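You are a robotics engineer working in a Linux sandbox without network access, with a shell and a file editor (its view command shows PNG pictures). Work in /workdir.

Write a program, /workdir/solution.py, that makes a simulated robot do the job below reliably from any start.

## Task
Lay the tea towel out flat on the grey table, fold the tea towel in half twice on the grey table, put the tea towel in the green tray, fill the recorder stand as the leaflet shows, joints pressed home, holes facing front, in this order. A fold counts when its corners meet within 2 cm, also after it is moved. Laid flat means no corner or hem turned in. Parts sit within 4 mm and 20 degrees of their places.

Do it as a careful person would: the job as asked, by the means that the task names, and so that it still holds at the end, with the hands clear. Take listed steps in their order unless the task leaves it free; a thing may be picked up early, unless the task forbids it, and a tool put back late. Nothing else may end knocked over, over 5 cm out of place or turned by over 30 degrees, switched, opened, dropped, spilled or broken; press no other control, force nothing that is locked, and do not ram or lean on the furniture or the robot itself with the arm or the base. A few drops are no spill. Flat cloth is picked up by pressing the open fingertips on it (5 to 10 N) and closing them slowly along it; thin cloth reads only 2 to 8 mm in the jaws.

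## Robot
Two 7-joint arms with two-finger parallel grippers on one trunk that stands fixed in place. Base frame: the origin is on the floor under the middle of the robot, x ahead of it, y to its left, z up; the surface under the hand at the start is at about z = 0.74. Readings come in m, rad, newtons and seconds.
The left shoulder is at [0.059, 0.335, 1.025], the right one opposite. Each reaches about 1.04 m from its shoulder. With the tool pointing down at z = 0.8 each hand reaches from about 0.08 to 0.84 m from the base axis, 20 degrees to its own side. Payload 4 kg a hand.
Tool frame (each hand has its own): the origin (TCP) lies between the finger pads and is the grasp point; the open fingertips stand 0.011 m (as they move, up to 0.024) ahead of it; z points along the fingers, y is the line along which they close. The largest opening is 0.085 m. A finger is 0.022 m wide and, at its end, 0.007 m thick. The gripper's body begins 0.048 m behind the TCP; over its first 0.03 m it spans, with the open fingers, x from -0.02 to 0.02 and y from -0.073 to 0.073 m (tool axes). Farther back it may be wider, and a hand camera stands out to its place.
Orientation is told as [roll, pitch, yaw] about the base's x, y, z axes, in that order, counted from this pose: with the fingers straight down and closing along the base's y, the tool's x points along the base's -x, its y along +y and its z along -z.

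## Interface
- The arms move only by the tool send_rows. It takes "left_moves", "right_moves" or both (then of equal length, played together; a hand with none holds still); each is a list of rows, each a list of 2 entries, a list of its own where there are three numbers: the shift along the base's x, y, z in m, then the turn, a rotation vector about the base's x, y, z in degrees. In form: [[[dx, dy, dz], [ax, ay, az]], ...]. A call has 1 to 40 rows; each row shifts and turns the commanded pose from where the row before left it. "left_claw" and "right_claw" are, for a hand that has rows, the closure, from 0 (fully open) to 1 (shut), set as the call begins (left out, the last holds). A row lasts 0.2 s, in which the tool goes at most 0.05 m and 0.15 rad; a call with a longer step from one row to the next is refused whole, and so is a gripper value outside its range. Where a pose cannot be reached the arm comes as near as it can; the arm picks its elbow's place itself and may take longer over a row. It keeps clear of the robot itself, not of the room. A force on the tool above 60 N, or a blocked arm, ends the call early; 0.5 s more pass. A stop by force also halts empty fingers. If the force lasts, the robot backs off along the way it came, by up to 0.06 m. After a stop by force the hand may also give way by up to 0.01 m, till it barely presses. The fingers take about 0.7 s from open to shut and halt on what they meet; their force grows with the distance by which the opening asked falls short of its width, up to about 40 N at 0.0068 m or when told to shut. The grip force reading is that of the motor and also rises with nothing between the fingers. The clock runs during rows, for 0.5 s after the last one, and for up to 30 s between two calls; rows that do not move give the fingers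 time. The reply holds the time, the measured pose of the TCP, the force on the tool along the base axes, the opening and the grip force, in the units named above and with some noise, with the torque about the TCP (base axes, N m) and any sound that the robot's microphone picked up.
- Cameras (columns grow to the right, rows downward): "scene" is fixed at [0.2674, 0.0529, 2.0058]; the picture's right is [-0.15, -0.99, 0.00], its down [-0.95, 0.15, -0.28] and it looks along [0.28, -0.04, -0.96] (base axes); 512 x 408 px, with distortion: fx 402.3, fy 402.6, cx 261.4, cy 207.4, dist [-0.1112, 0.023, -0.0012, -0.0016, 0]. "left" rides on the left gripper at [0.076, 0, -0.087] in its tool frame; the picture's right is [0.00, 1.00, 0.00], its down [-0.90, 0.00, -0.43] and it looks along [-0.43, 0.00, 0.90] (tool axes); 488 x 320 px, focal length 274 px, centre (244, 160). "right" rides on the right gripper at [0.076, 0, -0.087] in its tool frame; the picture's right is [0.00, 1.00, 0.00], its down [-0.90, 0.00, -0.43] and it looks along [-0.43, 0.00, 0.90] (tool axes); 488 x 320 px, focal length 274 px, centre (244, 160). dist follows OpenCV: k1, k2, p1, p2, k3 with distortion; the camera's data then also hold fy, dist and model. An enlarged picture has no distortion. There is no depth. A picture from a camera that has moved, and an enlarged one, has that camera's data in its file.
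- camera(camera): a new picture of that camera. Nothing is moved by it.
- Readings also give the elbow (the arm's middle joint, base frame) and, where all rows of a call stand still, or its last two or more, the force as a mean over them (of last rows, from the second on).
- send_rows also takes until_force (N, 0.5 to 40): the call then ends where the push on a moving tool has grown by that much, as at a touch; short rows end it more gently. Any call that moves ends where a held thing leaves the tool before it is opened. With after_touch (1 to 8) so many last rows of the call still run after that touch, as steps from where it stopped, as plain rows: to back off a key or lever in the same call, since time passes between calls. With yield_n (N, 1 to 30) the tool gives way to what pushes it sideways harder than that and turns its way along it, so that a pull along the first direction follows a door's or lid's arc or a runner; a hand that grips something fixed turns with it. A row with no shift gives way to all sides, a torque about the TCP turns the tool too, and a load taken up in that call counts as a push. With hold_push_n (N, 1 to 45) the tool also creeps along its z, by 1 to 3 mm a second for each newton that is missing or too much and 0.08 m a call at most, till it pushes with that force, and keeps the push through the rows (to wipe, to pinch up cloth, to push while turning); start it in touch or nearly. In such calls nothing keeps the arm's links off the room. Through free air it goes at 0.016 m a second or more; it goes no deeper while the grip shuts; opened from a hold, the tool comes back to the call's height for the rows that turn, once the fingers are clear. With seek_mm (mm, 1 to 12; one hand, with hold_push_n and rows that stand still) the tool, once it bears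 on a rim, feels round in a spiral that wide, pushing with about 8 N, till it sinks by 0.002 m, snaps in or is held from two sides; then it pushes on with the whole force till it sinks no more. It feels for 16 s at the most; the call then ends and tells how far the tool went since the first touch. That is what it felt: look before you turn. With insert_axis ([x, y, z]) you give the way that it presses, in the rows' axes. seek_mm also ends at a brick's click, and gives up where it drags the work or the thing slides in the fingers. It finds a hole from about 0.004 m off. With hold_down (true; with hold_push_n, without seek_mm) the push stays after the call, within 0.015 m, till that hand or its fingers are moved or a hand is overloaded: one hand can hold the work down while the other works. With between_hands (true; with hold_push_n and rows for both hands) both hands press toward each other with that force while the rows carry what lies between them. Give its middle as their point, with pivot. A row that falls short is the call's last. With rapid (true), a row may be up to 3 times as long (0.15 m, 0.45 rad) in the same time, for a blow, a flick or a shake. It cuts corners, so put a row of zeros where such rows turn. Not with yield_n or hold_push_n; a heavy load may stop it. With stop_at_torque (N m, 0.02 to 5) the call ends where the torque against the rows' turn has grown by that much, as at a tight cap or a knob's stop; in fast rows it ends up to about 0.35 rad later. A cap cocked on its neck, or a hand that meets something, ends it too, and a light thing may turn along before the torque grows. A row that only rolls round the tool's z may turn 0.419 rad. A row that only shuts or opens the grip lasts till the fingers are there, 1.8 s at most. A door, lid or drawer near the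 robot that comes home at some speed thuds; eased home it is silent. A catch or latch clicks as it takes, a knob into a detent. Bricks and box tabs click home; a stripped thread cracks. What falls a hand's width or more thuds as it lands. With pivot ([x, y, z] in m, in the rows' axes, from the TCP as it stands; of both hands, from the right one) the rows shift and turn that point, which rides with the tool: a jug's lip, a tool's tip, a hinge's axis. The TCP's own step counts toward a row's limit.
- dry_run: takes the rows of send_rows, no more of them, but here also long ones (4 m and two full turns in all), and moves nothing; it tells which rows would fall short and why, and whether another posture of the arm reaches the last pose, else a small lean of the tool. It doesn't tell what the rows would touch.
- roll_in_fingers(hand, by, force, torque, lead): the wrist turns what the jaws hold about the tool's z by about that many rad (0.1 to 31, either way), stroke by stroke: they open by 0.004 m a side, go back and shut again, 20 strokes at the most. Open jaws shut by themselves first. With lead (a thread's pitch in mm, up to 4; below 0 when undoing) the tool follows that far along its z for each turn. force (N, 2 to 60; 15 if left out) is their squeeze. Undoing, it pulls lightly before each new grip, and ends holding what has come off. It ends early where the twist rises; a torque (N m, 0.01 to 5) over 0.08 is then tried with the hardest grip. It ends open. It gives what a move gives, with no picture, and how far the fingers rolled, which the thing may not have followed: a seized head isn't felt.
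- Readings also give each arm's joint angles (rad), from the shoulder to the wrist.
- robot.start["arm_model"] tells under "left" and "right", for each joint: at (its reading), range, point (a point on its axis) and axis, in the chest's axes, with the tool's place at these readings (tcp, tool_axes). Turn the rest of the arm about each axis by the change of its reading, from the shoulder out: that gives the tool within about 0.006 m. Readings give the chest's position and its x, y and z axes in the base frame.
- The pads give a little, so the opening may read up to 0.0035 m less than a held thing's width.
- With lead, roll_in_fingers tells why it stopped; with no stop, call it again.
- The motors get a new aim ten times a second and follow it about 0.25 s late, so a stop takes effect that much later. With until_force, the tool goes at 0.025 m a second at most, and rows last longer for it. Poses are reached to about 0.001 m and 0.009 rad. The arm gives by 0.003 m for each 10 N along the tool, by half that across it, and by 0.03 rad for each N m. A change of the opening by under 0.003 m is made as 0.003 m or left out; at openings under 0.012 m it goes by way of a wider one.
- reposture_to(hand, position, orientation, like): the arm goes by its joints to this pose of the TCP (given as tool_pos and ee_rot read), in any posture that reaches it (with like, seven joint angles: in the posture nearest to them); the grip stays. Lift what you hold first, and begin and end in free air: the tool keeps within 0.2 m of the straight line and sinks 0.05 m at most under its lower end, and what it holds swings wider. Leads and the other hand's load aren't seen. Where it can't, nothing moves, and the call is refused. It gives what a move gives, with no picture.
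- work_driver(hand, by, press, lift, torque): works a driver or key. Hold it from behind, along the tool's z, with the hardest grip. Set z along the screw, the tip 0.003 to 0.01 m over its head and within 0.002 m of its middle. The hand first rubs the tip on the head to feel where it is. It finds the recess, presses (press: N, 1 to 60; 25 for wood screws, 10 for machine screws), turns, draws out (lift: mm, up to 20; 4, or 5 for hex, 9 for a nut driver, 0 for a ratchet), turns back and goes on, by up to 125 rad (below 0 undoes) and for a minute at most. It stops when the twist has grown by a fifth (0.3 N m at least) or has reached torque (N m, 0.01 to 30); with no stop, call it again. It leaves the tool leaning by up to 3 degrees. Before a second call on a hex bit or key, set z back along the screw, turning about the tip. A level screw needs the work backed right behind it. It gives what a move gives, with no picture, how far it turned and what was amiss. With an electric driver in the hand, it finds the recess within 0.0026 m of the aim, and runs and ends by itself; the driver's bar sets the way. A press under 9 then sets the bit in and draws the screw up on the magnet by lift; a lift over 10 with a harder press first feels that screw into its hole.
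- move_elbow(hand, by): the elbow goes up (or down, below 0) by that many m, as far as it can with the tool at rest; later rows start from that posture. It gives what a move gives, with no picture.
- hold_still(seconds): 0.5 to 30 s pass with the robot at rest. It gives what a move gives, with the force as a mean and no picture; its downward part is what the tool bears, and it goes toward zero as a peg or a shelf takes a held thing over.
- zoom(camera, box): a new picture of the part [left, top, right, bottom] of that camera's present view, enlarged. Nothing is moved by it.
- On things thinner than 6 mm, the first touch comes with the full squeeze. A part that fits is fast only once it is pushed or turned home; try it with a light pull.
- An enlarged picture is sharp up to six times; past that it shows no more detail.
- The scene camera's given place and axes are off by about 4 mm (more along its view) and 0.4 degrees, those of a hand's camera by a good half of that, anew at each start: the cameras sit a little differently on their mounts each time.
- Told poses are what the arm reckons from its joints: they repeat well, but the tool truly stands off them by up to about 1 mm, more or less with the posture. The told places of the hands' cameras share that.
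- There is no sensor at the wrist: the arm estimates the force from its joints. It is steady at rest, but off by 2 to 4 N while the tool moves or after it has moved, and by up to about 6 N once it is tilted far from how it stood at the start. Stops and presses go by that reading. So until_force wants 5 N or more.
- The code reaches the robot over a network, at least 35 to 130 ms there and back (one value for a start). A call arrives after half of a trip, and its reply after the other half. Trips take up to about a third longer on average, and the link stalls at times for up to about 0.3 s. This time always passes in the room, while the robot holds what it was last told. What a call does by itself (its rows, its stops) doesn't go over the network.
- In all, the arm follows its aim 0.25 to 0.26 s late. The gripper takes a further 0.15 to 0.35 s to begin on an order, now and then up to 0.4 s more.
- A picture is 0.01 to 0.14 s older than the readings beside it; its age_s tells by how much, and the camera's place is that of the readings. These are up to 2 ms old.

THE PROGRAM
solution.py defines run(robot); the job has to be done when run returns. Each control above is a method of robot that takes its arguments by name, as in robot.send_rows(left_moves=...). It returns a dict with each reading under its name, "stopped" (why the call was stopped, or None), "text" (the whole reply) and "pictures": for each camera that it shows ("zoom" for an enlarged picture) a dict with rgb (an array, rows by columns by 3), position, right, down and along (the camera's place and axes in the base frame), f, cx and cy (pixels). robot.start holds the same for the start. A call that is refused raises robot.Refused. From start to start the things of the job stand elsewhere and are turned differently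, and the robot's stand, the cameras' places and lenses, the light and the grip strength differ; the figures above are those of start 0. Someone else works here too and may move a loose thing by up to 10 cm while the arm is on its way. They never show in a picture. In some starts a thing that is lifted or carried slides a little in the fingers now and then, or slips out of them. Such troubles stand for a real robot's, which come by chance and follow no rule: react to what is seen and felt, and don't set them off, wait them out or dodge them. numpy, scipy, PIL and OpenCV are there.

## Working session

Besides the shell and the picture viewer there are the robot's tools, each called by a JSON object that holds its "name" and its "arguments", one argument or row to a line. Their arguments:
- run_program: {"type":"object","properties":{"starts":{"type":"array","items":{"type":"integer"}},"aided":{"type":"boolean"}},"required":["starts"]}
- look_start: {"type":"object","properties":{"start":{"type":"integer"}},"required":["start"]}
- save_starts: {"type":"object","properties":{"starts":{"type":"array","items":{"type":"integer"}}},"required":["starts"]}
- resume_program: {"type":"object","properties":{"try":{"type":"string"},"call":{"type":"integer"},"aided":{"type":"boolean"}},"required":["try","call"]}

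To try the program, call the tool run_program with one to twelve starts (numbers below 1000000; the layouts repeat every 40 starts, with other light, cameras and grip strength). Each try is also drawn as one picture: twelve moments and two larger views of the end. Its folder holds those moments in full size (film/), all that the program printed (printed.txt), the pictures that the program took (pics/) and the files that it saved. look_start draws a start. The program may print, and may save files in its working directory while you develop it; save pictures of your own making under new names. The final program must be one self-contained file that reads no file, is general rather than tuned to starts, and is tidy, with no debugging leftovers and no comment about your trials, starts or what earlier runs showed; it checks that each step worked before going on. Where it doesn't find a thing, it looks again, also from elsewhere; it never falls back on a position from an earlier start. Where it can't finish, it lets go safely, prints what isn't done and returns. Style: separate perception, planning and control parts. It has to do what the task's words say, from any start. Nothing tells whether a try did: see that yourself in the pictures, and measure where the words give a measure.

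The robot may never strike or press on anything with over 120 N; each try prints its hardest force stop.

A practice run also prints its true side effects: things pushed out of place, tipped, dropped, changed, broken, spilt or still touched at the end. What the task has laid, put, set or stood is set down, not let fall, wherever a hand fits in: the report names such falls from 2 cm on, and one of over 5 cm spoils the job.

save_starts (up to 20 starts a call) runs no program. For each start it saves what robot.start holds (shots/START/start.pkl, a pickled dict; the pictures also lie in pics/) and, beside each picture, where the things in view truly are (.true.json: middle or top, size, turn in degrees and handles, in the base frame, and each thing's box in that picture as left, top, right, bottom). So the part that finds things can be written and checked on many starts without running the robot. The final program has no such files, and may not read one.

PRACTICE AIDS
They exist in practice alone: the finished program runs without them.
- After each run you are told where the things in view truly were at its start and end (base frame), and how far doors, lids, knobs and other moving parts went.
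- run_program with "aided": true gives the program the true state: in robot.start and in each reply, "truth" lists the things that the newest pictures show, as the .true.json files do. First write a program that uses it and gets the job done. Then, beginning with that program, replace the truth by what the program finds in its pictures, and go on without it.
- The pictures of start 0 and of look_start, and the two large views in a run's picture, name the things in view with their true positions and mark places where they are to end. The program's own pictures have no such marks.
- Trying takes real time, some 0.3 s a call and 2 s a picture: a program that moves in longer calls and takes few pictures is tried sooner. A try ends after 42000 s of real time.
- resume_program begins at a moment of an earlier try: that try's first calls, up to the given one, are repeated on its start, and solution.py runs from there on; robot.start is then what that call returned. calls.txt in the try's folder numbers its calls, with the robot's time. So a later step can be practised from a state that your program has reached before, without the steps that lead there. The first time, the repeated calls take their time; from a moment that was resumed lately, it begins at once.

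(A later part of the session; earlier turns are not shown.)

```bash
cd /workdir && cat src/80_towel.py
```

```text
STANDBY = Pose([0.42, -0.37, 1.1], 180)
STROKE, LIGHT_PRESS, PRESS, FIRM_PRESS, HARD_PRESS = 4, 6, 8, 11, 16
LEAST_GAP = {1: 0.0007, 2: 0.002, 4: 0.0037}
EVENLY = dict.fromkeys(HANDS, np.zeros(2))


class TowelJob(Worker):
    """Lays the towel out, folds it twice and puts it in the tray."""

    def __init__(self, arms, scene):
        super().__init__(arms, scene)
        self.lane = towel_lane(scene)
        self.lane_y = scene.table.local(self.lane.origin)[1]
        self.ledge, self.pinch_press = None, PRESS
        self.place = self.lane.world([0.27, -0.08])

    def run(self):
        """Returns what is left undone."""
        home, undone = self.scene.tray, []
        try:
            self.fold_into_tray()
        except Trouble as trouble:
            undone.append(f'the towel does not lie folded in the tray ({trouble})')
        try:
            self.let_go()
            self.slide_tray(home)
        except Trouble as trouble:
            undone.append(f'the tray is not back in its place ({trouble})')
        return undone

    def fold_into_tray(self, tries=4):
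        """Goes through all steps, and begins anew where one of them fails."""
        for attempt in range(1, tries + 1):
            try:
                self.let_go()
                self.slide_tray(tray_berth(self.scene.table))
                if attempt > 1 and self.see().openness < 0.4:
                    self.shake_out()
                self.fold_once(self.square_up(self.spread()))
                self.stow(self.fold_again())
                if attempt == 1 and getattr(self, 'again', 0): log('TROUBLE again'); continue  # DBG
                return
            except Trouble as trouble:
                log('TROUBLE', trouble)  # DBG
                if self.arms.calls > getattr(self, 'cap', 350): raise  # DBG
                if attempt == tries:
                    raise

    def withdraw_right(self):
        left, right = (self.arms.pose(hand) for hand in HANDS)
        if left.p[1] - right.p[1] < ELBOW_ROOM:
            self.travel('left', beside(left, right))
        if not self.arms.arrived({'right': STANDBY}):
            self.travel('right', STANDBY)

    def see(self, size=0.6, distance=0.52):
        """Looks at the towel from above, and again where it is if the picture does not show all of it."""
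        self.withdraw_right()
        elsewhere, in_part = [self.scene.table.world([-0.05, y]) for y in (0.05, 0.3, -0.15)], False
        for _ in range(6):
            target = at_height(self.place - 0.1 * size * self.lane.axes[0], CLOTH_Z)
            above = self.look('left', target, 180, 0, distance, size)
            towel = above and Towel([above], Frame(self.place, self.lane.angle))
            if towel and towel.area > 0.01:
                self.place = towel.centre
                if in_part or above.shows(above.pixels(at_height(self.place + 1.04 * (towel.outline - self.place), CLOTH_Z))).all():
                    self.tell(towel)  # DBG
                    return towel
                in_part = True
            elif elsewhere:
                self.place = elsewhere.pop(0)
            size, distance = 0.6, 0.54
        raise Trouble('the towel was not found')

    def tell(self, towel):  # DBG
        s, T = towel.sheet(), self.arms.truth.get('tea towel'); log('SEE area', towel.area, 'sides', s.sides, 'fault', s.fault, 'skew', towel.skew())  # DBG
        if T: C = np.array(T['own_corners']); log('TRUE open', T['lies_open'], 'top', T['top_z'], '03 12 01 23 02 13', [int(1000 * length(C[i] - C[j])) for i, j in ((0, 3), (1, 2), (0, 1), (2, 3), (0, 2), (1, 3))])  # DBG
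  # DBG
    def see_hems(self, towel):
        """The short hems of the towel just seen; a second look from aside gives the heights of its tips."""
        pose, target, turn = self.arms.pose('left'), at_height(towel.centre, CLOTH_Z), turned([1, 0, 0], -16)
        aside = Pose.of(target + turn @ (pose.p - target), turn @ pose.axes)
        if towel.aside is None and in_reach('left', aside):
            self.arms.go({'left': aside})
            towel.aside = self.arms.close_up('left', target, 0.5)
        for h in short_hems(towel, self.lane).values() if not hasattr(towel, 'told') else (): towel.told = 1; log('HEM', h.facing, h.whole or h.surer, round(h.merit, 1), 'x', round(self.lane.local(h.frame.origin)[0], 2), round(wrap(h.frame.angle - self.lane.angle)), [(round(c.inward), round(c.sharp, 1)) for c in map(h.corners.get, HANDS)], 'off', [int(1000 * np.linalg.norm(np.array(self.arms.truth['tea towel']['own_corners'])[:, :2] - c.tip, axis=1).min()) for c in map(h.corners.get, HANDS) if self.arms.truth])  # DBG
        return short_hems(towel, self.lane)

    def slide_tray(self, goal):
        """Slides the tray by its rim, first across the table and then along it, or back the same way."""
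        table = self.scene.table
        for _ in range(4):
            tray = self.see_tray()
            if length(tray.origin - goal.origin) < 0.015 and abs(tray.angle - goal.angle) < 6:
                return
            inner, outer = sorted((table.local(frame.origin) for frame in (tray, goal)), key=lambda place: place[1])
            poses = tray_slide([tray, Frame(table.world([inner[0], outer[1]]), table.angle), goal])
            self.travel('left', poses[0].backed(0.05), but='tray', opening=0.03)
            if not self.arms.move({'left': poses[0]}, until_force=10):
                self.arms.stay(['left'], opening=0)
                if self.arms.gap('left') > 0.0008:
                    self.arms.move(*({'left': pose} for pose in poses[1:]), step=0.02)
                    self.scene.tray = goal
                self.arms.stay(['left'], opening=0.02)
            self.lift_off(['left'])
        raise Trouble('the tray did not slide')

    def see_tray(self):
        self.withdraw_right()
        for place, distance in ((self.scene.tray.origin, 0.48), (self.scene.table.world([-0.08, 0.38]), 0.58)):
            picture = self.look('left', at_height(place, TABLE_Z), 180, 0, distance)
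            tray = picture and find_tray([picture], self.scene.table)
            log('tray', tray, self.arms.truth.get('green tray', {}).get('centre'))  # DBG
            if tray:
                self.scene.tray = tray
                return tray
        raise Trouble('the tray was not found')

    def lift_off(self, hands, by=0.06):
        self.arms.move({hand: self.arms.pose(hand).backed(by) for hand in hands}, step=0.02)

    def press(self, poses, opening, force):
        """Presses the fingertips on the cloth; returns that force as the arms read it, for their readings are off."""
        self.descend(poses, opening)
        readings = {hand: force + float(np.clip(self.arms.force(hand)[2], 0, 4)) for hand in poses}
        self.arms.stay(poses, 3, hold_push_n=min(readings.values()))
        return readings

    def descend(self, poses, opening):
        """Brings the fingertips down to the cloth."""
        poses = {hand: pose.backed(finger_reach(opening) - finger_reach(0)) for hand, pose in poses.items()}
        above = {hand: pose.backed(0.08) for hand, pose in poses.items()}
        left, right = above.get('left', REST['left']), above.get('right', STANDBY)
        self.travel('left', beside(left, right), opening=opening)
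        if 'right' in poses:
            self.travel('right', right, hand_balls(opening), opening=opening)
        self.arms.move(above, poses, step=0.025)
        if not self.arms.arrived(poses, 0.03):
            raise Trouble('a hand did not get down to the towel')

    def work_jaws(self, toward, start, end, force):
        """Closes or opens pressing jaws slowly. The finger on the side that `toward` points to, if any, stays in its place."""
        openings = np.linspace(start, end, int(abs(end - start) / 0.012) + 2)
        for before, opening in zip(openings, openings[1:]):
            rows = {hand: [[[*(way * (before - opening) / 4), 0], [0, 0, 0]]] * 2 for hand, way in toward.items()}
            self.arms.send(rows, opening=opening, hold_push_n=force)

    def drag(self, legs, opening=DRAG_OPENING, force=LIGHT_PRESS):
        """Presses the fingertips on the cloth, slides them through the legs and lifts them off; a hand that stays presses harder."""
        if legs is None:
            raise Trouble('the towel cannot be slid from where it lies')
        readings = self.press(legs[0], opening, force)
        for hand in legs[0].keys() - legs[1].keys():
            self.arms.stay([hand], 3, hold_push_n=FIRM_PRESS)
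        sunk = {hand: self.arms.pose(hand).p - pose.p for hand, pose in legs[0].items()}
        self.arms.move(*({hand: leg[hand].shifted(sunk[hand]) for hand in leg} for leg in legs[1:]), step=0.01, rest=1,
                       hold_push_n=float(np.mean([readings[hand] for hand in legs[1]])))
        self.lift_off(legs[0])
        self.place = np.mean([pose.p[:2] for pose in legs[-1].values()], 0)

    def carry(self, legs, step):
        """Takes hanging cloth through the legs; if it slips from one hand, the other still lays it down."""
        try:
            self.arms.go(*legs, step=step)
        except Trouble as trouble:
            log('TROUBLE carrying', trouble)  # DBG
            apart = [sum(length(self.arms.pose(hand).p - pose.p) for hand, pose in leg.items()) for leg in legs]
            self.arms.go(*legs[int(np.argmin(apart)):], step=step)

    def let_go(self):
        """Lowers whatever hangs from the hands onto the lane, opens them and lifts them off."""
        poses = {hand: self.arms.pose(hand) for hand in HANDS if self.arms.gap(hand) < 0.015}
        if any(self.arms.gap(hand) > 0.0008 and pose.p[2] > TOUCH_Z + 0.06 for hand, pose in poses.items()):
            shift = at_height(self.lane.world([0.25, 0]), TOUCH_Z + 0.03) - np.mean([pose.p for pose in poses.values()], 0)
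            self.arms.move({hand: pose.shifted(shift) for hand, pose in poses.items()}, step=0.025)
        self.arms.stay(HANDS, opening=0.04)
        low = [hand for hand in HANDS if self.arms.pose(hand).p[2] < TOUCH_Z + 0.05]
        if low:
            self.lift_off(low)

    def shake_out(self):
        """Lets the towel hang from a single corner, so that its folds fall open, and lays it down."""
        self.lay_out(any_corner(self.see(), self.lane, self.scene.obstacles('tray')), 1)

    def spread(self):
        """Lays the towel out by its short hems in turn, and tidies it, until it lies flat; returns it as seen then."""
        towel, far_favour = self.see(), 1.2
        for _ in range(12):
            if self.arms.calls > getattr(self, 'cap', 350) + 100: break  # DBG
            try:
                facing = self.take_up(towel, far_favour)
                towel, far_favour = self.iron(self.smooth(facing)), np.clip(far_favour - 1.7 * facing, -2.2, 2.9)
            except Trouble as trouble:
                log('TROUBLE spreading', trouble)  # DBG
                self.let_go()
                towel, far_favour = self.see(), -far_favour
            if towel.is_flat():
                log('FLAT')  # DBG
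                return towel
        raise Trouble('the towel does not lie flat')

    def take_up(self, towel, far_favour):
        """Brings the better short hem into place and lays the towel out by it; returns the way that it faces."""
        straightened = shifted = False
        stuck = set()
        for keep in (2, 2, 2, -3, 3, 3, 3):
            hems = [hem for hem in self.see_hems(towel).values() if hem.facing not in stuck]
            hem = max(hems, key=lambda hem: hem.merit + far_favour * (hem.facing > 0), default=None)
            if hem is None:
                break
            ready = hem.lies_ready(towel, self.lane) or (straightened and (was_whole or not hem.whole))
            grips = ready and hem.grips(towel, self.scene.obstacles())
            if not (grips and laying(grips, hem.facing, self.lane)):
                straightened = self.bring(towel, hem, shifted)
            elif self.lay_out(grips, hem.facing):
                log('HEM ->', hem.facing, 'laid')  # DBG
                return hem.facing
            else:
                log('HEM ->', hem.facing, 'miss')  # DBG
                straightened = False
            before, towel = towel, self.see()
            far_favour, shifted, was_whole = keep * hem.facing, not straightened, hem.whole
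            if towel.lies_like(before) and (ready or shifted):
                stuck.add(hem.facing)
                straightened = False
        self.shake_out()
        log('HEM ->', 1, 'shaken')  # DBG
        return 1

    def bring(self, towel, hem, shifted):
        """Draws the hem straight within reach, or first shifts all the towel; returns whether it did the former."""
        lane, facing, obstacles = self.lane, hem.facing, self.scene.obstacles()
        x, askew = hem.place_on(lane)
        opened, farthest = hem.ends_open(towel, lane), hem_line(lane)
        if opened and facing > 0 and not hem.lies_ready(towel, lane):
            start = towel.centre - 0.07 * lane.axes[0]
            self.drag(dragging(start, start + (farthest + 0.04 - x) * lane.axes[0], 0, obstacles))
            self.place = lane.world([0.18, 0])
            log('HEM ->', facing, 'towed')  # DBG
            return False
        limits = (0.28, farthest + 0.06 * opened) if facing > 0 else (HEM_MARGIN, 0.1)
        goal = Frame(lane.world([np.clip(x + 0.03 * facing, *limits), 0]), lane.angle)
        legs, turn = hem.straightening(goal, obstacles), np.clip(askew, -20, 35) - askew
        if legs and -50 < askew < 100 and (opened or shifted or hem.has_room(goal)):
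            self.drag(legs, 0)
            self.place = goal.world([-0.17 * facing, 0])
            log('HEM ->', facing, 'straightened' if hem.whole else 'pulled')  # DBG
            return True
        self.drag(dragging(towel.centre, hem.making_room(goal, towel.centre, turn), turn, obstacles))
        log('HEM ->', facing, 'shifted')  # DBG
        return False

    def smooth(self, facing):
        """Draws the hem that was held to its place, then strokes out the near hem and draws the other; returns the towel as seen then."""
        towel = self.see()
        for way, hand in ((facing, None), (-1, 'left'), (-1, 'right'), (-facing, None)):
            hem = not towel.is_flat() and self.see_hems(towel).get(way)
            if hem and (self.stroke(hem, hand) if hand else self.draw_home(towel, hem)):
                log('HEM ->', way, hand or 'drawn')  # DBG
                self.place = self.lane.world([HEM_MARGIN + HALF_SIZE[0], 0])
                towel = self.see()
        return towel

    def stroke(self, hem, hand):
        legs = hem.is_pleated() and hem.stroking(hand, self.scene.obstacles())
        if legs:
            self.drag(legs, 0, STROKE)
        return bool(legs)

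    def draw_home(self, towel, hem):
        goal, obstacles = hem.home(self.lane), self.scene.obstacles()
        legs, opening = hem.whole and hem.straightening(goal, obstacles), 0
        if not legs and hem.facing > 0 and self.lane.local(towel.outline)[:, 0].min() < 0.01:
            legs, opening = dragging(*(frame.world([-0.05, 0]) for frame in (hem.frame, goal)), 0, obstacles), DRAG_OPENING
        if legs:
            self.drag(legs, opening)
        return bool(legs)

    def iron(self, towel):
        """Pushes over the tips that stand up from the open towel and presses them flat; returns it as seen then."""
        for least, corner in itertools.product((0.0055, 0.0075), range(4)):
            legs = towel.is_open() and towel.bluntness()[corner] > least and ironing(towel.sheet(), corner, self.scene.obstacles())
            if legs:
                self.iron_tip(legs)
                log('HEM ->', 1 if corner in (0, 3) else -1, 'iro' + 'LLRR'[corner])  # DBG
                towel = self.see()
        return towel

    def iron_tip(self, legs):
        self.descend(legs[0], 0)
        self.arms.move(legs[1], step=0.008)
        self.arms.stay(legs[1], 7, hold_push_n=FIRM_PRESS)
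        self.lift_off(legs[1])

    def lay_out(self, grips, facing):
        """Pinches the towel's edge, lifts it, lays it along the lane and lets the edge out; returns whether the pinches held."""
        hands, legs = list(grips), laying(grips, facing, self.lane)
        inward = {hand: heading(grip.inward) for hand, grip in grips.items()}
        self.press({hand: grip.pose for hand, grip in grips.items()}, PINCH_OPENING, self.pinch_press)
        self.work_jaws(inward, PINCH_OPENING, 0, self.pinch_press)
        self.lift_off(hands, 0.05)
        held = all(map(self.holds, hands))
        if held:
            self.carry(legs[:3], 0.025)
            self.arms.stay(hands, 3)
            self.spy()  # DBG
            self.carry(legs[3:], 0.025)
            inward = {hand: heading(self.lane.angle + grip.laid_inward) for hand, grip in grips.items()}
        else:
            self.arms.move({hand: self.arms.pose(hand).at_z(TOUCH_Z + 0.004) for hand in hands}, step=0.02)
        self.arms.stay(hands, 3, hold_push_n=LIGHT_PRESS)
        self.work_jaws(inward, 0, PINCH_OPENING, LIGHT_PRESS)
        self.lift_off(hands)
        self.place, self.pinch_press = self.lane.world([0.2, 0]), PRESS if held else FIRM_PRESS
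        return held

    def square_up(self, towel):
        """Pulls the weave square, for the corners of a skewed towel cannot meet."""
        for _ in range(3):
            legs = abs(towel.skew()) > 0.006 and squaring(towel, self.scene.obstacles())
            if legs:
                self.drag(legs, 0, FIRM_PRESS)
                towel = self.see()
        return towel.sheet()

    def fold_once(self, sheet):
        """Lifts the towel's middle line so that the halves hang together, and lays it down; the right hand keeps its grip."""
        legs = self.take_crease(sheet)
        self.lift_off(HANDS, 0.02)
        self.carry(legs[1:7], 0.02)
        self.arms.stay(HANDS, 3)
        self.carry(legs[7:], 0.015)
        self.arms.stay(['left'], opening=0.04)
        self.lift_off(['left'])

    def take_crease(self, sheet):
        """Pinches a ridge at both ends of the middle line, again if one is amiss; returns the legs of the fold."""
        for _ in range(3):
            legs = folding(sheet, self.lane, self.scene.obstacles())
            self.press(legs[0], CREASE_OPENING, HARD_PRESS)
            self.work_jaws(EVENLY, CREASE_OPENING, 0.012, HARD_PRESS)
            self.lift_off(HANDS, 0.008)
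            self.arms.stay(HANDS, 2, opening=0)
            for hand in HANDS: self.peek(hand)  # DBG
            if all(0.001 < self.arms.gap(hand) < 0.0045 for hand in HANDS):
                return legs
            self.arms.stay(HANDS, 5, opening=0.01, hold_push_n=FIRM_PRESS)
            self.work_jaws(EVENLY, 0.01, CREASE_OPENING + 0.006, FIRM_PRESS)
            self.lift_off(HANDS)
            sheet = self.see().sheet()
        raise Trouble('the middle of the towel could not be pinched')

    def peek(self, hand, size=.12): self.arms.close_up(hand, self.arms.pose(hand).backed(-.015).p, size)  # DBG
  # DBG
    def lower_crease(self):
        """Brings the right hand down to the table with the crease; returns where the halved towel lies, reckoned from it."""
        right = self.arms.pose('right')
        tip = right.backed(-FINGERTIP).p
        self.arms.move({'right': right.shifted(at_height(0.006 * self.lane.axes[0], TABLE_Z + TOUCHING + 0.003 - tip[2]))}, step=0.01)
        return Frame(Frame(tip[:2], self.lane.angle).world([0.024, -CREASE_INSET['right']] + HALF_SIZE * [-0.5, 0.5]), self.lane.angle)

    def slide_half(self, start, goal):
        """Slides the halved towel with the left hand pressing on it and the right one gripping its crease."""
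        legs = turning(start, goal, self.arms.pose('right'), self.scene.obstacles())
        self.arms.move({'left': legs[0]['left'].backed(0.06)}, opening=DRAG_OPENING)
        self.arms.move({'left': legs[0]['left'].backed(finger_reach(DRAG_OPENING) - finger_reach(0))}, step=0.025)
        self.arms.stay(['left'], 3, hold_push_n=PRESS)
        sunk = self.arms.pose('left').p - legs[0]['left'].p
        self.arms.move(*({**leg, 'left': leg['left'].shifted(sunk)} for leg in legs[1:]), step=0.01, rest=1)
        self.lift_off(['left'])
        if not self.holds('right'):
            raise Trouble('the crease has slipped out of the fingers')

    def slide_quarter(self, start, goal):
        self.drag(dragging(start.origin, goal.origin, goal.angle - start.angle, self.scene.obstacles()))
        self.withdraw_right()

    def holds(self, hand, layers=1):
        return self.arms.gap(hand) > LEAST_GAP[layers]

    def tips(self, frame):
        return {hand: frame.local(self.arms.pose(hand).backed(-finger_reach(0)).p) for hand in HANDS}

    def take_corners(self, slide, place, stack):
        """Takes the corners at the ledge with the left hand, and slides the towel first if need be; returns it as seen then."""
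        deeper = 0
        for _ in range(8):
            picture = self.look('left', at_height(place.origin, CLOTH_Z), 270, 15, 0.42, stack.size.max() + 0.07)
            towel = picture and Towel([picture], Frame(place.origin, self.lane.angle))
            if not (towel and towel.area > 0.01 and towel.sheet().measures(stack.size, 0.045, 0.022)):
                break
            sheet = towel.sheet().unbent(1.015 * stack.size[1])
            miss = [-stack.overhang - deeper, 0] - self.ledge.local(sheet.corners[1])
            log('NOTE ledge', (1000 * self.ledge.local(sheet.corners)).round().astype(int).tolist(), 'CALLS', self.arms.calls); self.tell(towel)  # DBG
            if (np.abs(miss) > [0.004, 0.025]).any():
                place = Frame(sheet.frame.origin + miss @ self.ledge.axes, place.angle)
                slide(Frame(sheet.frame.origin, place.angle), place)
                continue
            self.scoop(sheet, stack.depth + deeper)
            if self.holds('left', stack.layers if deeper < 0.007 else 1):
                return sheet
            self.slip_out({'left': self.arms.pose('left')})
            deeper += 0.004
        raise Trouble('the corners of the towel could not be taken')

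    def left_side(self, sheet):
        """The frame along the towel's left side where that crosses the table's edge."""
        far, near = self.ledge.local(sheet.corners[:2])
        return Frame(self.ledge.world([0, np.interp(0, *zip(near, far))]), self.ledge.angle + bearing(far - near))

    def scoop(self, sheet, depth):
        edge = Frame(self.left_side(sheet).origin, self.ledge.angle)
        lifting, shutting = scooping(edge, depth)
        self.arms.go({'left': side_pose('left', edge, (0.1, 0.04, 0.2))}, {'left': lifting[0]}, opening=SCOOP_OPENING)
        self.arms.move(*({'left': pose} for pose in lifting[1:3]), step=0.008); self.peek('left'); lifting = lifting[2:]  # DBG
        self.arms.move(*({'left': pose} for pose in lifting[1:]), step=0.008)
        self.peek('left')  # DBG
        for opening, pose in shutting.items():
            self.arms.move({'left': pose}, step=0.003, opening=opening)
        self.peek('left')  # DBG

    def slip_out(self, poses):
        """Opens hands that lean in from their sides and draws their lower fingers out from under the cloth."""
        parted = {hand: pose.shifted(0.006 * np.sign(pose.axes[2, 1]) * pose.axes[:, 1]) for hand, pose in poses.items()}
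        self.arms.move(parted, opening=0.016, rest=2)
        self.arms.move({hand: pose.shifted(at_height(0.025 * SIDE[hand] * self.ledge.axes[1], 0.008))
                        for hand, pose in parted.items()}, step=0.006)
        self.lift_off(poses, 0.08)
        self.arms.move({hand: Pose(self.arms.pose(hand).p, 180 + 90 * SIDE[hand]) for hand in poses})

    def fold_again(self):
        """Turns one end of the halved towel over onto the other, holding it at both sides; returns the towel as seen then."""
        self.ledge = ledge(self.scene.table, max(self.lane_y + 0.08, 0.22))
        place = Frame(at_ledge(self.ledge, HALF), self.ledge.angle - 90)
        self.slide_half(self.lower_crease(), place)
        sheet = self.take_corners(self.slide_half, place, HALF)
        edge = self.left_side(sheet)
        tips, (far_left, _, _, far_right) = self.tips(edge), edge.local(sheet.corners)
        legs = flipping(edge, tips, {'left': far_left[0] - 0.017, 'right': far_right[0] - 0.005 - CREASE_INSET['right']})
        log('NOTE aim 0 0 true', (1000 * (edge.local(np.array(self.arms.truth['tea towel']['own_corners'])) - far_left)).round().tolist() if self.arms.truth else '')  # DBG
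        self.arms.move(*legs, step=0.015, rest=1)
        for hand in HANDS: self.peek(hand, .2)  # DBG
        self.slip_out(legs[-1])
        self.place = edge.world([0.2, -0.1])
        return self.see_folded()

    def see_folded(self):
        """The twice folded towel's outline, which is too large if the corners do not meet."""
        sheet = self.see(0.34, 0.48).sheet()
        if not sheet.measures(QUARTER_SIZE, 0.032, 0.018):
            raise Trouble('the corners do not meet')
        return sheet

    def stow(self, sheet):
        """Slides the hems out over the table's edge and the tray in behind, lifts the towel by its hems and lays it in."""
        edge = self.ledge = ledge(self.scene.table, self.lane_y + 0.035)
        place = Frame(at_ledge(edge, QUARTER), edge.angle + 90)
        self.slide_quarter(sheet.frame, place)
        self.slide_tray(Frame(place.origin + 0.26 * edge.axes[0], edge.angle))
        sheet = self.take_corners(self.slide_quarter, place, QUARTER)
        self.nip(nipping(edge, sheet.corners[2]))
        legs = stowing(edge, self.tips(edge), edge.local(self.scene.tray.origin) - edge.local(sheet.frame.origin))
        self.carry(legs[:5], 0.015)
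        self.arms.stay(HANDS, 2)
        self.spy()  # DBG
        self.carry(legs[5:], 0.015)
        together = self.holds('left', QUARTER.layers)
        self.arms.move({hand: pose.shifted(-0.008 * SIDE[hand] * pose.axes[:, 1]) for hand, pose in legs[-1].items()},
                       opening=0.025, rest=2)
        self.lift_off(HANDS, 0.08)
        self.place = self.scene.tray.origin
        if not together:
            raise Trouble('the corners have come apart')
        self.settle()

    def settle(self):
        """Slides the folded towel to the middle of the tray unless it lies within the rim, and presses its corners together."""
        for _ in range(3):
            tray, sheet = self.see_tray(), self.see(0.34, 0.48).sheet()
            if box_distance(*tray.local(sheet.corners).T, TRAY_SIZE).max() < 0:
                for legs in filter(None, (ironing(sheet, corner, self.scene.obstacles('tray'), 0.011, 0.035) for corner in (0, 1))):
                    self.iron_tip(legs)
                return self.see_folded()
            turn = wrap(tray.angle - sheet.frame.angle, 45)
            self.drag(dragging(sheet.frame.origin, tray.origin, turn, self.scene.obstacles('tray')))
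        raise Trouble('the towel hangs over the rim')

    def nip(self, pose):
        """Takes the overhanging end of the second crease with the right hand."""
        self.travel('right', pose.shifted([0, -0.08, 0.06]), hand_balls(NIP_OPENING), opening=NIP_OPENING)
        for deeper in (0, 0.005, 0.01):
            start, opening = pose.shifted(deeper / 2 * self.ledge.axes[0]), NIP_OPENING + deeper
            self.arms.move({'right': start.backed(0.035)}, {'right': start}, step=0.015, opening=opening)
            self.arms.stay(['right'], 3, hold_push_n=PRESS)
            self.work_jaws({'right': self.ledge.axes[0]}, opening, 0, PRESS)
            self.lift_off(['right'], 0.012)
            self.peek('right')  # DBG
            if self.holds('right'):
                return
        raise Trouble('the crease could not be taken')

    def spy(self):  # DBG
        arms = self.arms; r = arms.robot; c = r.camera(camera='scene')['pictures']['scene']; arms.calls += 1  # DBG
        d = np.mean([arms.pose(h).p for h in HANDS if arms.gap(h) < .014 or h == 'left'], 0); d[2] = (d[2] + .74) / 2; h = d[2] - .62; d = d - c['position']  # DBG
        u, v = np.array([c['cx'], c['cy']]) + c['f'] * np.array([d @ c['right'], d @ c['down']]) / (d @ c['along']); h *= c['f'] / (d @ c['along']); H, W = c['rgb'].shape[:2]  # DBG
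        with contextlib.suppress(Exception): arms.keep('scene', r.zoom(camera='scene', box=[int(np.clip(a, 0, m)) for a, m in zip((u - 1.3 * h, v - h, u + 1.3 * h, v + h), (W, H, W, H))]))  # DBG
```

```bash
cd /workdir && cat src/00_head.py src/70_arms.py src/75_survey.py src/99_run.py
```

```text
"""Folds the tea towel into the tray, then fills the recorder stand.

The file has three parts: perception (pictures to poses), planning (poses to
hand poses, no robot calls) and control (the moves, each with its check).
Lengths are in metres, angles in degrees, places in the base frame.
"""
import contextlib
import functools
import itertools
from dataclasses import dataclass, field, replace

import cv2
import numpy as np
from scipy import ndimage, optimize
from scipy.spatial.transform import Rotation
import os, sys, pickle, time  # DBG
LOG = open('log.txt', 'a') if os.path.basename(os.path.dirname(os.getcwd())) == 'runs' else sys.stdout  # DBG
def log(*a): print(*[np.round(x, 4).tolist() if isinstance(x, (np.ndarray, float)) else x for x in a], file=LOG, flush=True)  # DBG
KEEP = []  # DBG

HANDS = ('left', 'right')
SIDE = {'left': 1, 'right': -1}
OTHER = {'left': 'right', 'right': 'left'}
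UP = np.array([0.0, 0.0, 1.0])
TABLE_Z = 0.74
TABLE_SIZE = np.array([0.64, 1.2])
TRAY_SIZE = np.array([0.28, 0.225])
TRAY_RIM_Z = TABLE_Z + 0.03


class Trouble(Exception):
    """A step did not work."""


def heading(degrees):
    return np.array([np.cos(np.radians(degrees)), np.sin(np.radians(degrees))])


def bearing(vector):
    return float(np.degrees(np.arctan2(vector[1], vector[0])))


def wrap(degrees, half=180.0):
    return (degrees + half) % (2 * half) - half


def length(vector):
    return float(np.linalg.norm(vector))


def unit(vector):
    vector = np.asarray(vector, float)
    return vector / (np.linalg.norm(vector, axis=-1, keepdims=True) + 1e-12)


def at_height(points, z):
    points = np.asarray(points, float)[..., :2]
    return np.concatenate([points, np.broadcast_to(z, points.shape[:-1])[..., None]], -1)


def turned(axis, degrees):
    return Rotation.from_rotvec(np.asarray(axis, float) * degrees, degrees=True).as_matrix()


def outside(*gaps):
    """Signed distance from a shape that is bounded in several directions at right angles."""
    gaps = np.array(gaps)
    return np.linalg.norm(np.maximum(gaps, 0), axis=0) + np.minimum(gaps.max(0), 0)


@dataclass(eq=False)
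class Frame:
    """A place and a direction on the table."""
    origin: np.ndarray
    angle: float

    @property
    def axes(self):
        return np.array([heading(self.angle), heading(self.angle + 90)])

    def world(self, local):
        return self.origin + np.asarray(local, float) @ self.axes

    def local(self, points):
        return (np.asarray(points, float)[..., :2] - self.origin) @ self.axes.T

    def corners(self, size):
        return self.world(np.array([[1, 1], [-1, 1], [-1, -1], [1, -1]]) * np.asarray(size) / 2)



# ============================================================================
# Control
# ============================================================================

STILL = [[0, 0, 0], [0, 0, 0]]


class Arms:
    """Moves the hands through poses and takes their pictures."""

    def __init__(self, robot):
        self.robot, self.now = robot, robot.start
        self.mount = {hand: np.zeros(6) for hand in HANDS}
        self.grey = {hand: None for hand in HANDS}
        self.samples = {hand: [] for hand in HANDS}
        self.chains = {hand: Chain(robot.start['arm_model'][hand], robot.start['chest position']) for hand in HANDS}
        self.walls = room_blocks(Frame(np.array([1.0, 0.12]), 0))
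        self.heard = ''
        self.calls = 0  # DBG

    def call(self, control, **arguments):
        try:
            return control(**arguments)
        except self.robot.Refused as refusal:
            raise Trouble(f'the robot refused: {refusal}') from refusal

    def pose(self, hand):
        axes = Rotation.from_euler('xyz', self.now[hand + '_ee_rot']).as_matrix() @ DOWN_AXES
        pose = Pose.of(self.now[hand + '_tool_pos'], axes)
        roll = np.degrees(self.now[hand + '_joint angles'][6])
        return Pose.of(pose.p, axes, middle_yaw(hand, pose) - SIDE[hand] * roll)

    def gap(self, hand):
        return self.now[hand + '_finger_gap']

    def force(self, hand):
        return np.array(self.now[hand + '_ft_force'])

    def rows(self, legs, step):
        """Rows that take the hands together through legs, each a dict of poses by hand."""
        at = {hand: self.pose(hand) for hand in legs[0]}
        rows = {hand: [] for hand in at}
        for leg in legs:
            count = int(max(max(length(leg[h].p - at[h].p) / step, at[h].turn_to(leg[h]) / 8) for h in at)) + 1
            for hand in at:
                way = [at[hand].toward(leg[hand], t) for t in np.linspace(0, 1, count + 1)]
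                rows[hand] += [[(b.p - a.p).tolist(), Rotation.from_matrix(b.axes @ a.axes.T).as_rotvec(degrees=True).tolist()]
                               for a, b in zip(way, way[1:])]
            at = leg
        return rows

    def send(self, rows, opening=None, **options):
        for first in range(0, len(next(iter(rows.values()))), 40):
            moves = {hand + '_moves': own[first:first + 40] for hand, own in rows.items()}
            claws = {hand + '_claw': float(np.clip(1 - opening / WIDEST, 0, 1)) for hand in rows if opening is not None}
            self.now = self.call(self.robot.send_rows, **moves, **claws, **options)
            self.heard += str(self.now.get('heard') or '')
            self.calls += 1; self.truth = {**getattr(self, 'truth', {}), **{t['name']: t for t in self.now.get('truth') or []}}  # DBG
            log(f"   #{self.calls} t{self.now['time_s']:.0f}", *[f"{h[0]}{self.pose(h)} F{self.now[h + '_ft_force']} g{self.gap(h)} e{np.round(self.now[h + '_elbow'], 2).tolist()}" for h in rows], *options.values(), self.now.get('heard', ''), (self.now['stopped'] or '').split(':')[-1][:50], *[l for l in self.now['text'].splitlines() if 'leant' in l or 'first touch' in l])  # DBG
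            if getattr(self, 'watch', 0): log('      C', *[(np.array(t['own_corners']) * 1000 - [0, 0, 740]).round().astype(int).tolist() + [t['top_z']] for t in self.now.get('truth') or [] if t['name'] == 'tea towel'])  # DBG
            if self.now['stopped']:
                break
        return self.now['stopped']

    def move(self, *legs, step=0.045, rest=0, **options):
        """Moves through the legs; returns why the move was stopped, if it was."""
        return self.send({hand: rows + [STILL] * rest for hand, rows in self.rows(legs, step).items()}, **options)

    def arrived(self, leg, within=0.006):
        return all(length(self.pose(hand).p - pose.p) < within and self.pose(hand).turn_to(pose) < 600 * within
                   for hand, pose in leg.items())

    def go(self, *legs, step=0.045, **options):
        """A move through free air that has to arrive; an elbow that swings aside is raised on the way."""
        rows, least = self.rows(legs, step), 0
        while any(rows.values()):
            safe = {hand: self.chains[hand].safe_rows(self.now[hand + '_joint angles'], own, self.walls)
                    for hand, own in rows.items()}
            hand = min(safe, key=safe.get)
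            count = max(safe[hand], least)
            if count and self.send({hand: own[:count] for hand, own in rows.items()}, **options):
                raise Trouble(self.now['stopped'])
            rows = {hand: own[count:] for hand, own in rows.items()}
            if rows[hand]:
                least = 1 if self.raise_elbow(hand) else 5
        if not self.arrived(legs[-1]):
            if not self.arrived(legs[-1], 0.03) or self.move(legs[-1], step=step) or not self.arrived(legs[-1]):
                log('SHORT', legs[-1], [l for l in self.now['text'].splitlines() if 'short' in l])  # DBG
                raise Trouble('a hand did not get where it was sent')

    def raise_elbow(self, hand):
        """Returns whether the elbow went up."""
        pose = dict(position=self.now[hand + '_tool_pos'], orientation=self.now[hand + '_ee_rot'])
        with contextlib.suppress(Trouble):
            for angles in self.chains[hand].raising(self.now[hand + '_joint angles']):
                self.calls += 1; t0 = self.now['time_s']; q0 = self.now[hand + '_joint angles']  # DBG
                self.now = self.call(self.robot.reposture_to, hand=hand, like=angles.tolist(), **pose)
                log('   elbow', hand, q0[2], angles[2], np.abs(angles - self.now[hand + '_joint angles']).max(), 'dev', length(self.chains[hand].joints((angles + q0) / 2)[0][7] - self.chains[hand].joints(angles)[0][7]), self.now['time_s'] - t0, *[l for l in self.now['text'].splitlines() if 'leant' in l])  # DBG
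                if self.now['stopped']:
                    break
        return abs(self.now[hand + '_joint angles'][2]) < 0.5

    def stay(self, hands, rows=1, **options):
        return self.send({hand: [STILL] * rows for hand in hands}, **options)

    def tune(self, hand, pictures):
        """Learns from these pictures and earlier ones how a camera sits and how it shows grey."""
        self.samples[hand] = self.samples[hand][:5] + pictures
        self.mount[hand] = mount_error(self.samples[hand])
        self.grey[hand] = table_grey(self.samples[hand][:5])

    def tuned(self, hand, data):
        return Picture(data, self.mount[hand], self.grey[hand])

    def picture(self, hand):
        reply = self.call(self.robot.camera, camera=hand)
        self.keep(hand, reply)  # DBG
        return self.tuned(hand, reply['pictures'][hand])

    def close_up(self, hand, target, size):
        """An enlarged picture that shows at least `size` about the target."""
        seen = (self.pose(hand).local(target) - CAMERA_IN_TOOL) @ turned([0, -1, 0], CAMERA_TILT)
        half = PICTURE_SIZE / 2 * np.clip(FOCAL * size / seen[2] / PICTURE_SIZE[1], 1 / 6, 1)
        middle = np.clip(PICTURE_SIZE / 2 + FOCAL * np.array([seen[1], -seen[0]]) / seen[2], half, PICTURE_SIZE - half)
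        reply = self.call(self.robot.zoom, camera=hand, box=[round(value) for value in (*(middle - half), *(middle + half))])
        self.keep(hand, reply)  # DBG
        return self.tuned(hand, reply['pictures']['zoom'])

    def keep(self, hand, reply):  # DBG
        self.calls += 1; self.truth = {**getattr(self, 'truth', {}), **{t['name']: t for t in reply.get('truth') or []}}  # DBG
        KEEP.append(dict(next(iter(reply['pictures'].values())), hand=hand, call=self.calls, truth=self.truth, mount=self.mount.get(hand), grey=self.grey.get(hand), poses={h: (self.pose(h).p, self.pose(h).yaw, self.pose(h).lean, self.gap(h)) for h in HANDS}))  # DBG


SURVEY_VIEWS = [((0.6, 0.33), 80, 20, 0.48), ((0.6, 0.1), 280, 25, 0.5), ((0.68, 0.28), 180, 0, 0.5),
                ((0.45, 0.28), 180, 0, 0.5)]
SECOND_VIEWS = [((0.62, 0.4), 180, 0, 0.58), ((0.7, 0.16), 180, -8, 0.56), ((0.42, 0.2), 180, 0, 0.58)]
REST = {hand: Pose([0.45, 0.4 * SIDE[hand], 1.13], 180 + 90 * SIDE[hand]) for hand in HANDS}


def look_round(arms, views):
    """Pictures by both hands; each view is given for the left hand, and the right one mirrors it."""
    pictures = {hand: [] for hand in HANDS}
    for (x, y), yaw, tilt, distance in views:
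        arms.go({hand: eye([x, y * SIDE[hand], TABLE_Z], 180 + (yaw - 180) * SIDE[hand], tilt, distance) for hand in HANDS})
        for hand in HANDS:
            pictures[hand].append(arms.picture(hand))
    return pictures


def survey(arms):
    """Tunes the hand cameras and finds the table and the large things on it."""
    for hand in HANDS:
        arms.raise_elbow(hand)
    arms.go({hand: arms.pose(hand).at_z(1.1) for hand in HANDS}, opening=WIDEST)
    pictures = []
    for hand, own in look_round(arms, SURVEY_VIEWS).items():
        arms.tune(hand, own + [Picture(arms.robot.start['pictures'][hand])])
        pictures += [arms.tuned(hand, picture.data) for picture in own]
    for again in (True, False):
        table = find_table(pictures)
        things = [table and find(pictures, table) for find in (find_tray, find_leaflet, find_stand, find_board)]
        log('survey', table, things)  # DBG
        if None not in things:
            arms.walls = room_blocks(table)
            return Scene(table, *things)
        if again:
            pictures = sum(look_round(arms, SECOND_VIEWS).values(), [])
    raise Trouble('the table, tray, leaflet, stand or board was not found')


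class Worker:
    """What the two jobs share: getting a hand about the table and looking at things."""

    def __init__(self, arms, scene):
        self.arms, self.scene = arms, scene

    def obstacles(self, hand, but=None):
        return self.scene.obstacles(but) + [OtherHand(self.arms.pose(OTHER[hand]))]

    def travel(self, hand, goal, balls=None, but=None, **options):
        balls = hand_balls(WIDEST) if balls is None else balls
        way = route(hand, self.arms.pose(hand), goal, balls, self.obstacles(hand, but))
        if way is None:
            raise Trouble('there is no clear way for the hand')
        self.arms.go(*({hand: pose} for pose in way), **options)

    def look(self, hand, target, yaw, tilt, distance, size=None, screens=()):
        """A picture of the target by an empty hand, enlarged to a thing's size if that is given."""
        pose = viewpoint(hand, target, yaw, tilt, distance, self.obstacles(hand), screens)
        if pose is None:
            return None
        self.travel(hand, pose, opening=WIDEST)
        return self.arms.picture(hand) if size is None else self.arms.close_up(hand, target, size)



def park(arms, scene):
    """Takes the empty hands up and away from the work."""
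    worker = Worker(arms, scene)
    for hand in HANDS:
        with contextlib.suppress(Trouble):
            worker.travel(hand, REST[hand])


def run(robot):
    arms, undone = Arms(robot), []
    try:
        scene = survey(arms)
        pickle.dump((arms.mount, arms.grey, [(f.origin, f.angle) for f in (scene.table, scene.tray, scene.leaflet, scene.stand, scene.board)]), open('state.pkl', 'wb')); arms.watch = 1  # DBG
        for job in (TowelJob, RecorderJob):
            undone += job(arms, scene).run()
            park(arms, scene)
            log('NOTE', undone, 'CALLS', arms.calls); arms.watch = 0  # DBG
    except Trouble as trouble:
        undone.append(f'the job was not begun ({trouble})')
    except Exception: import traceback; log(traceback.format_exc())  # DBG
    finally: pickle.dump(KEEP, open('views.pkl', 'wb'))  # DBG
    for line in undone:
        print('Not done:', line)
```

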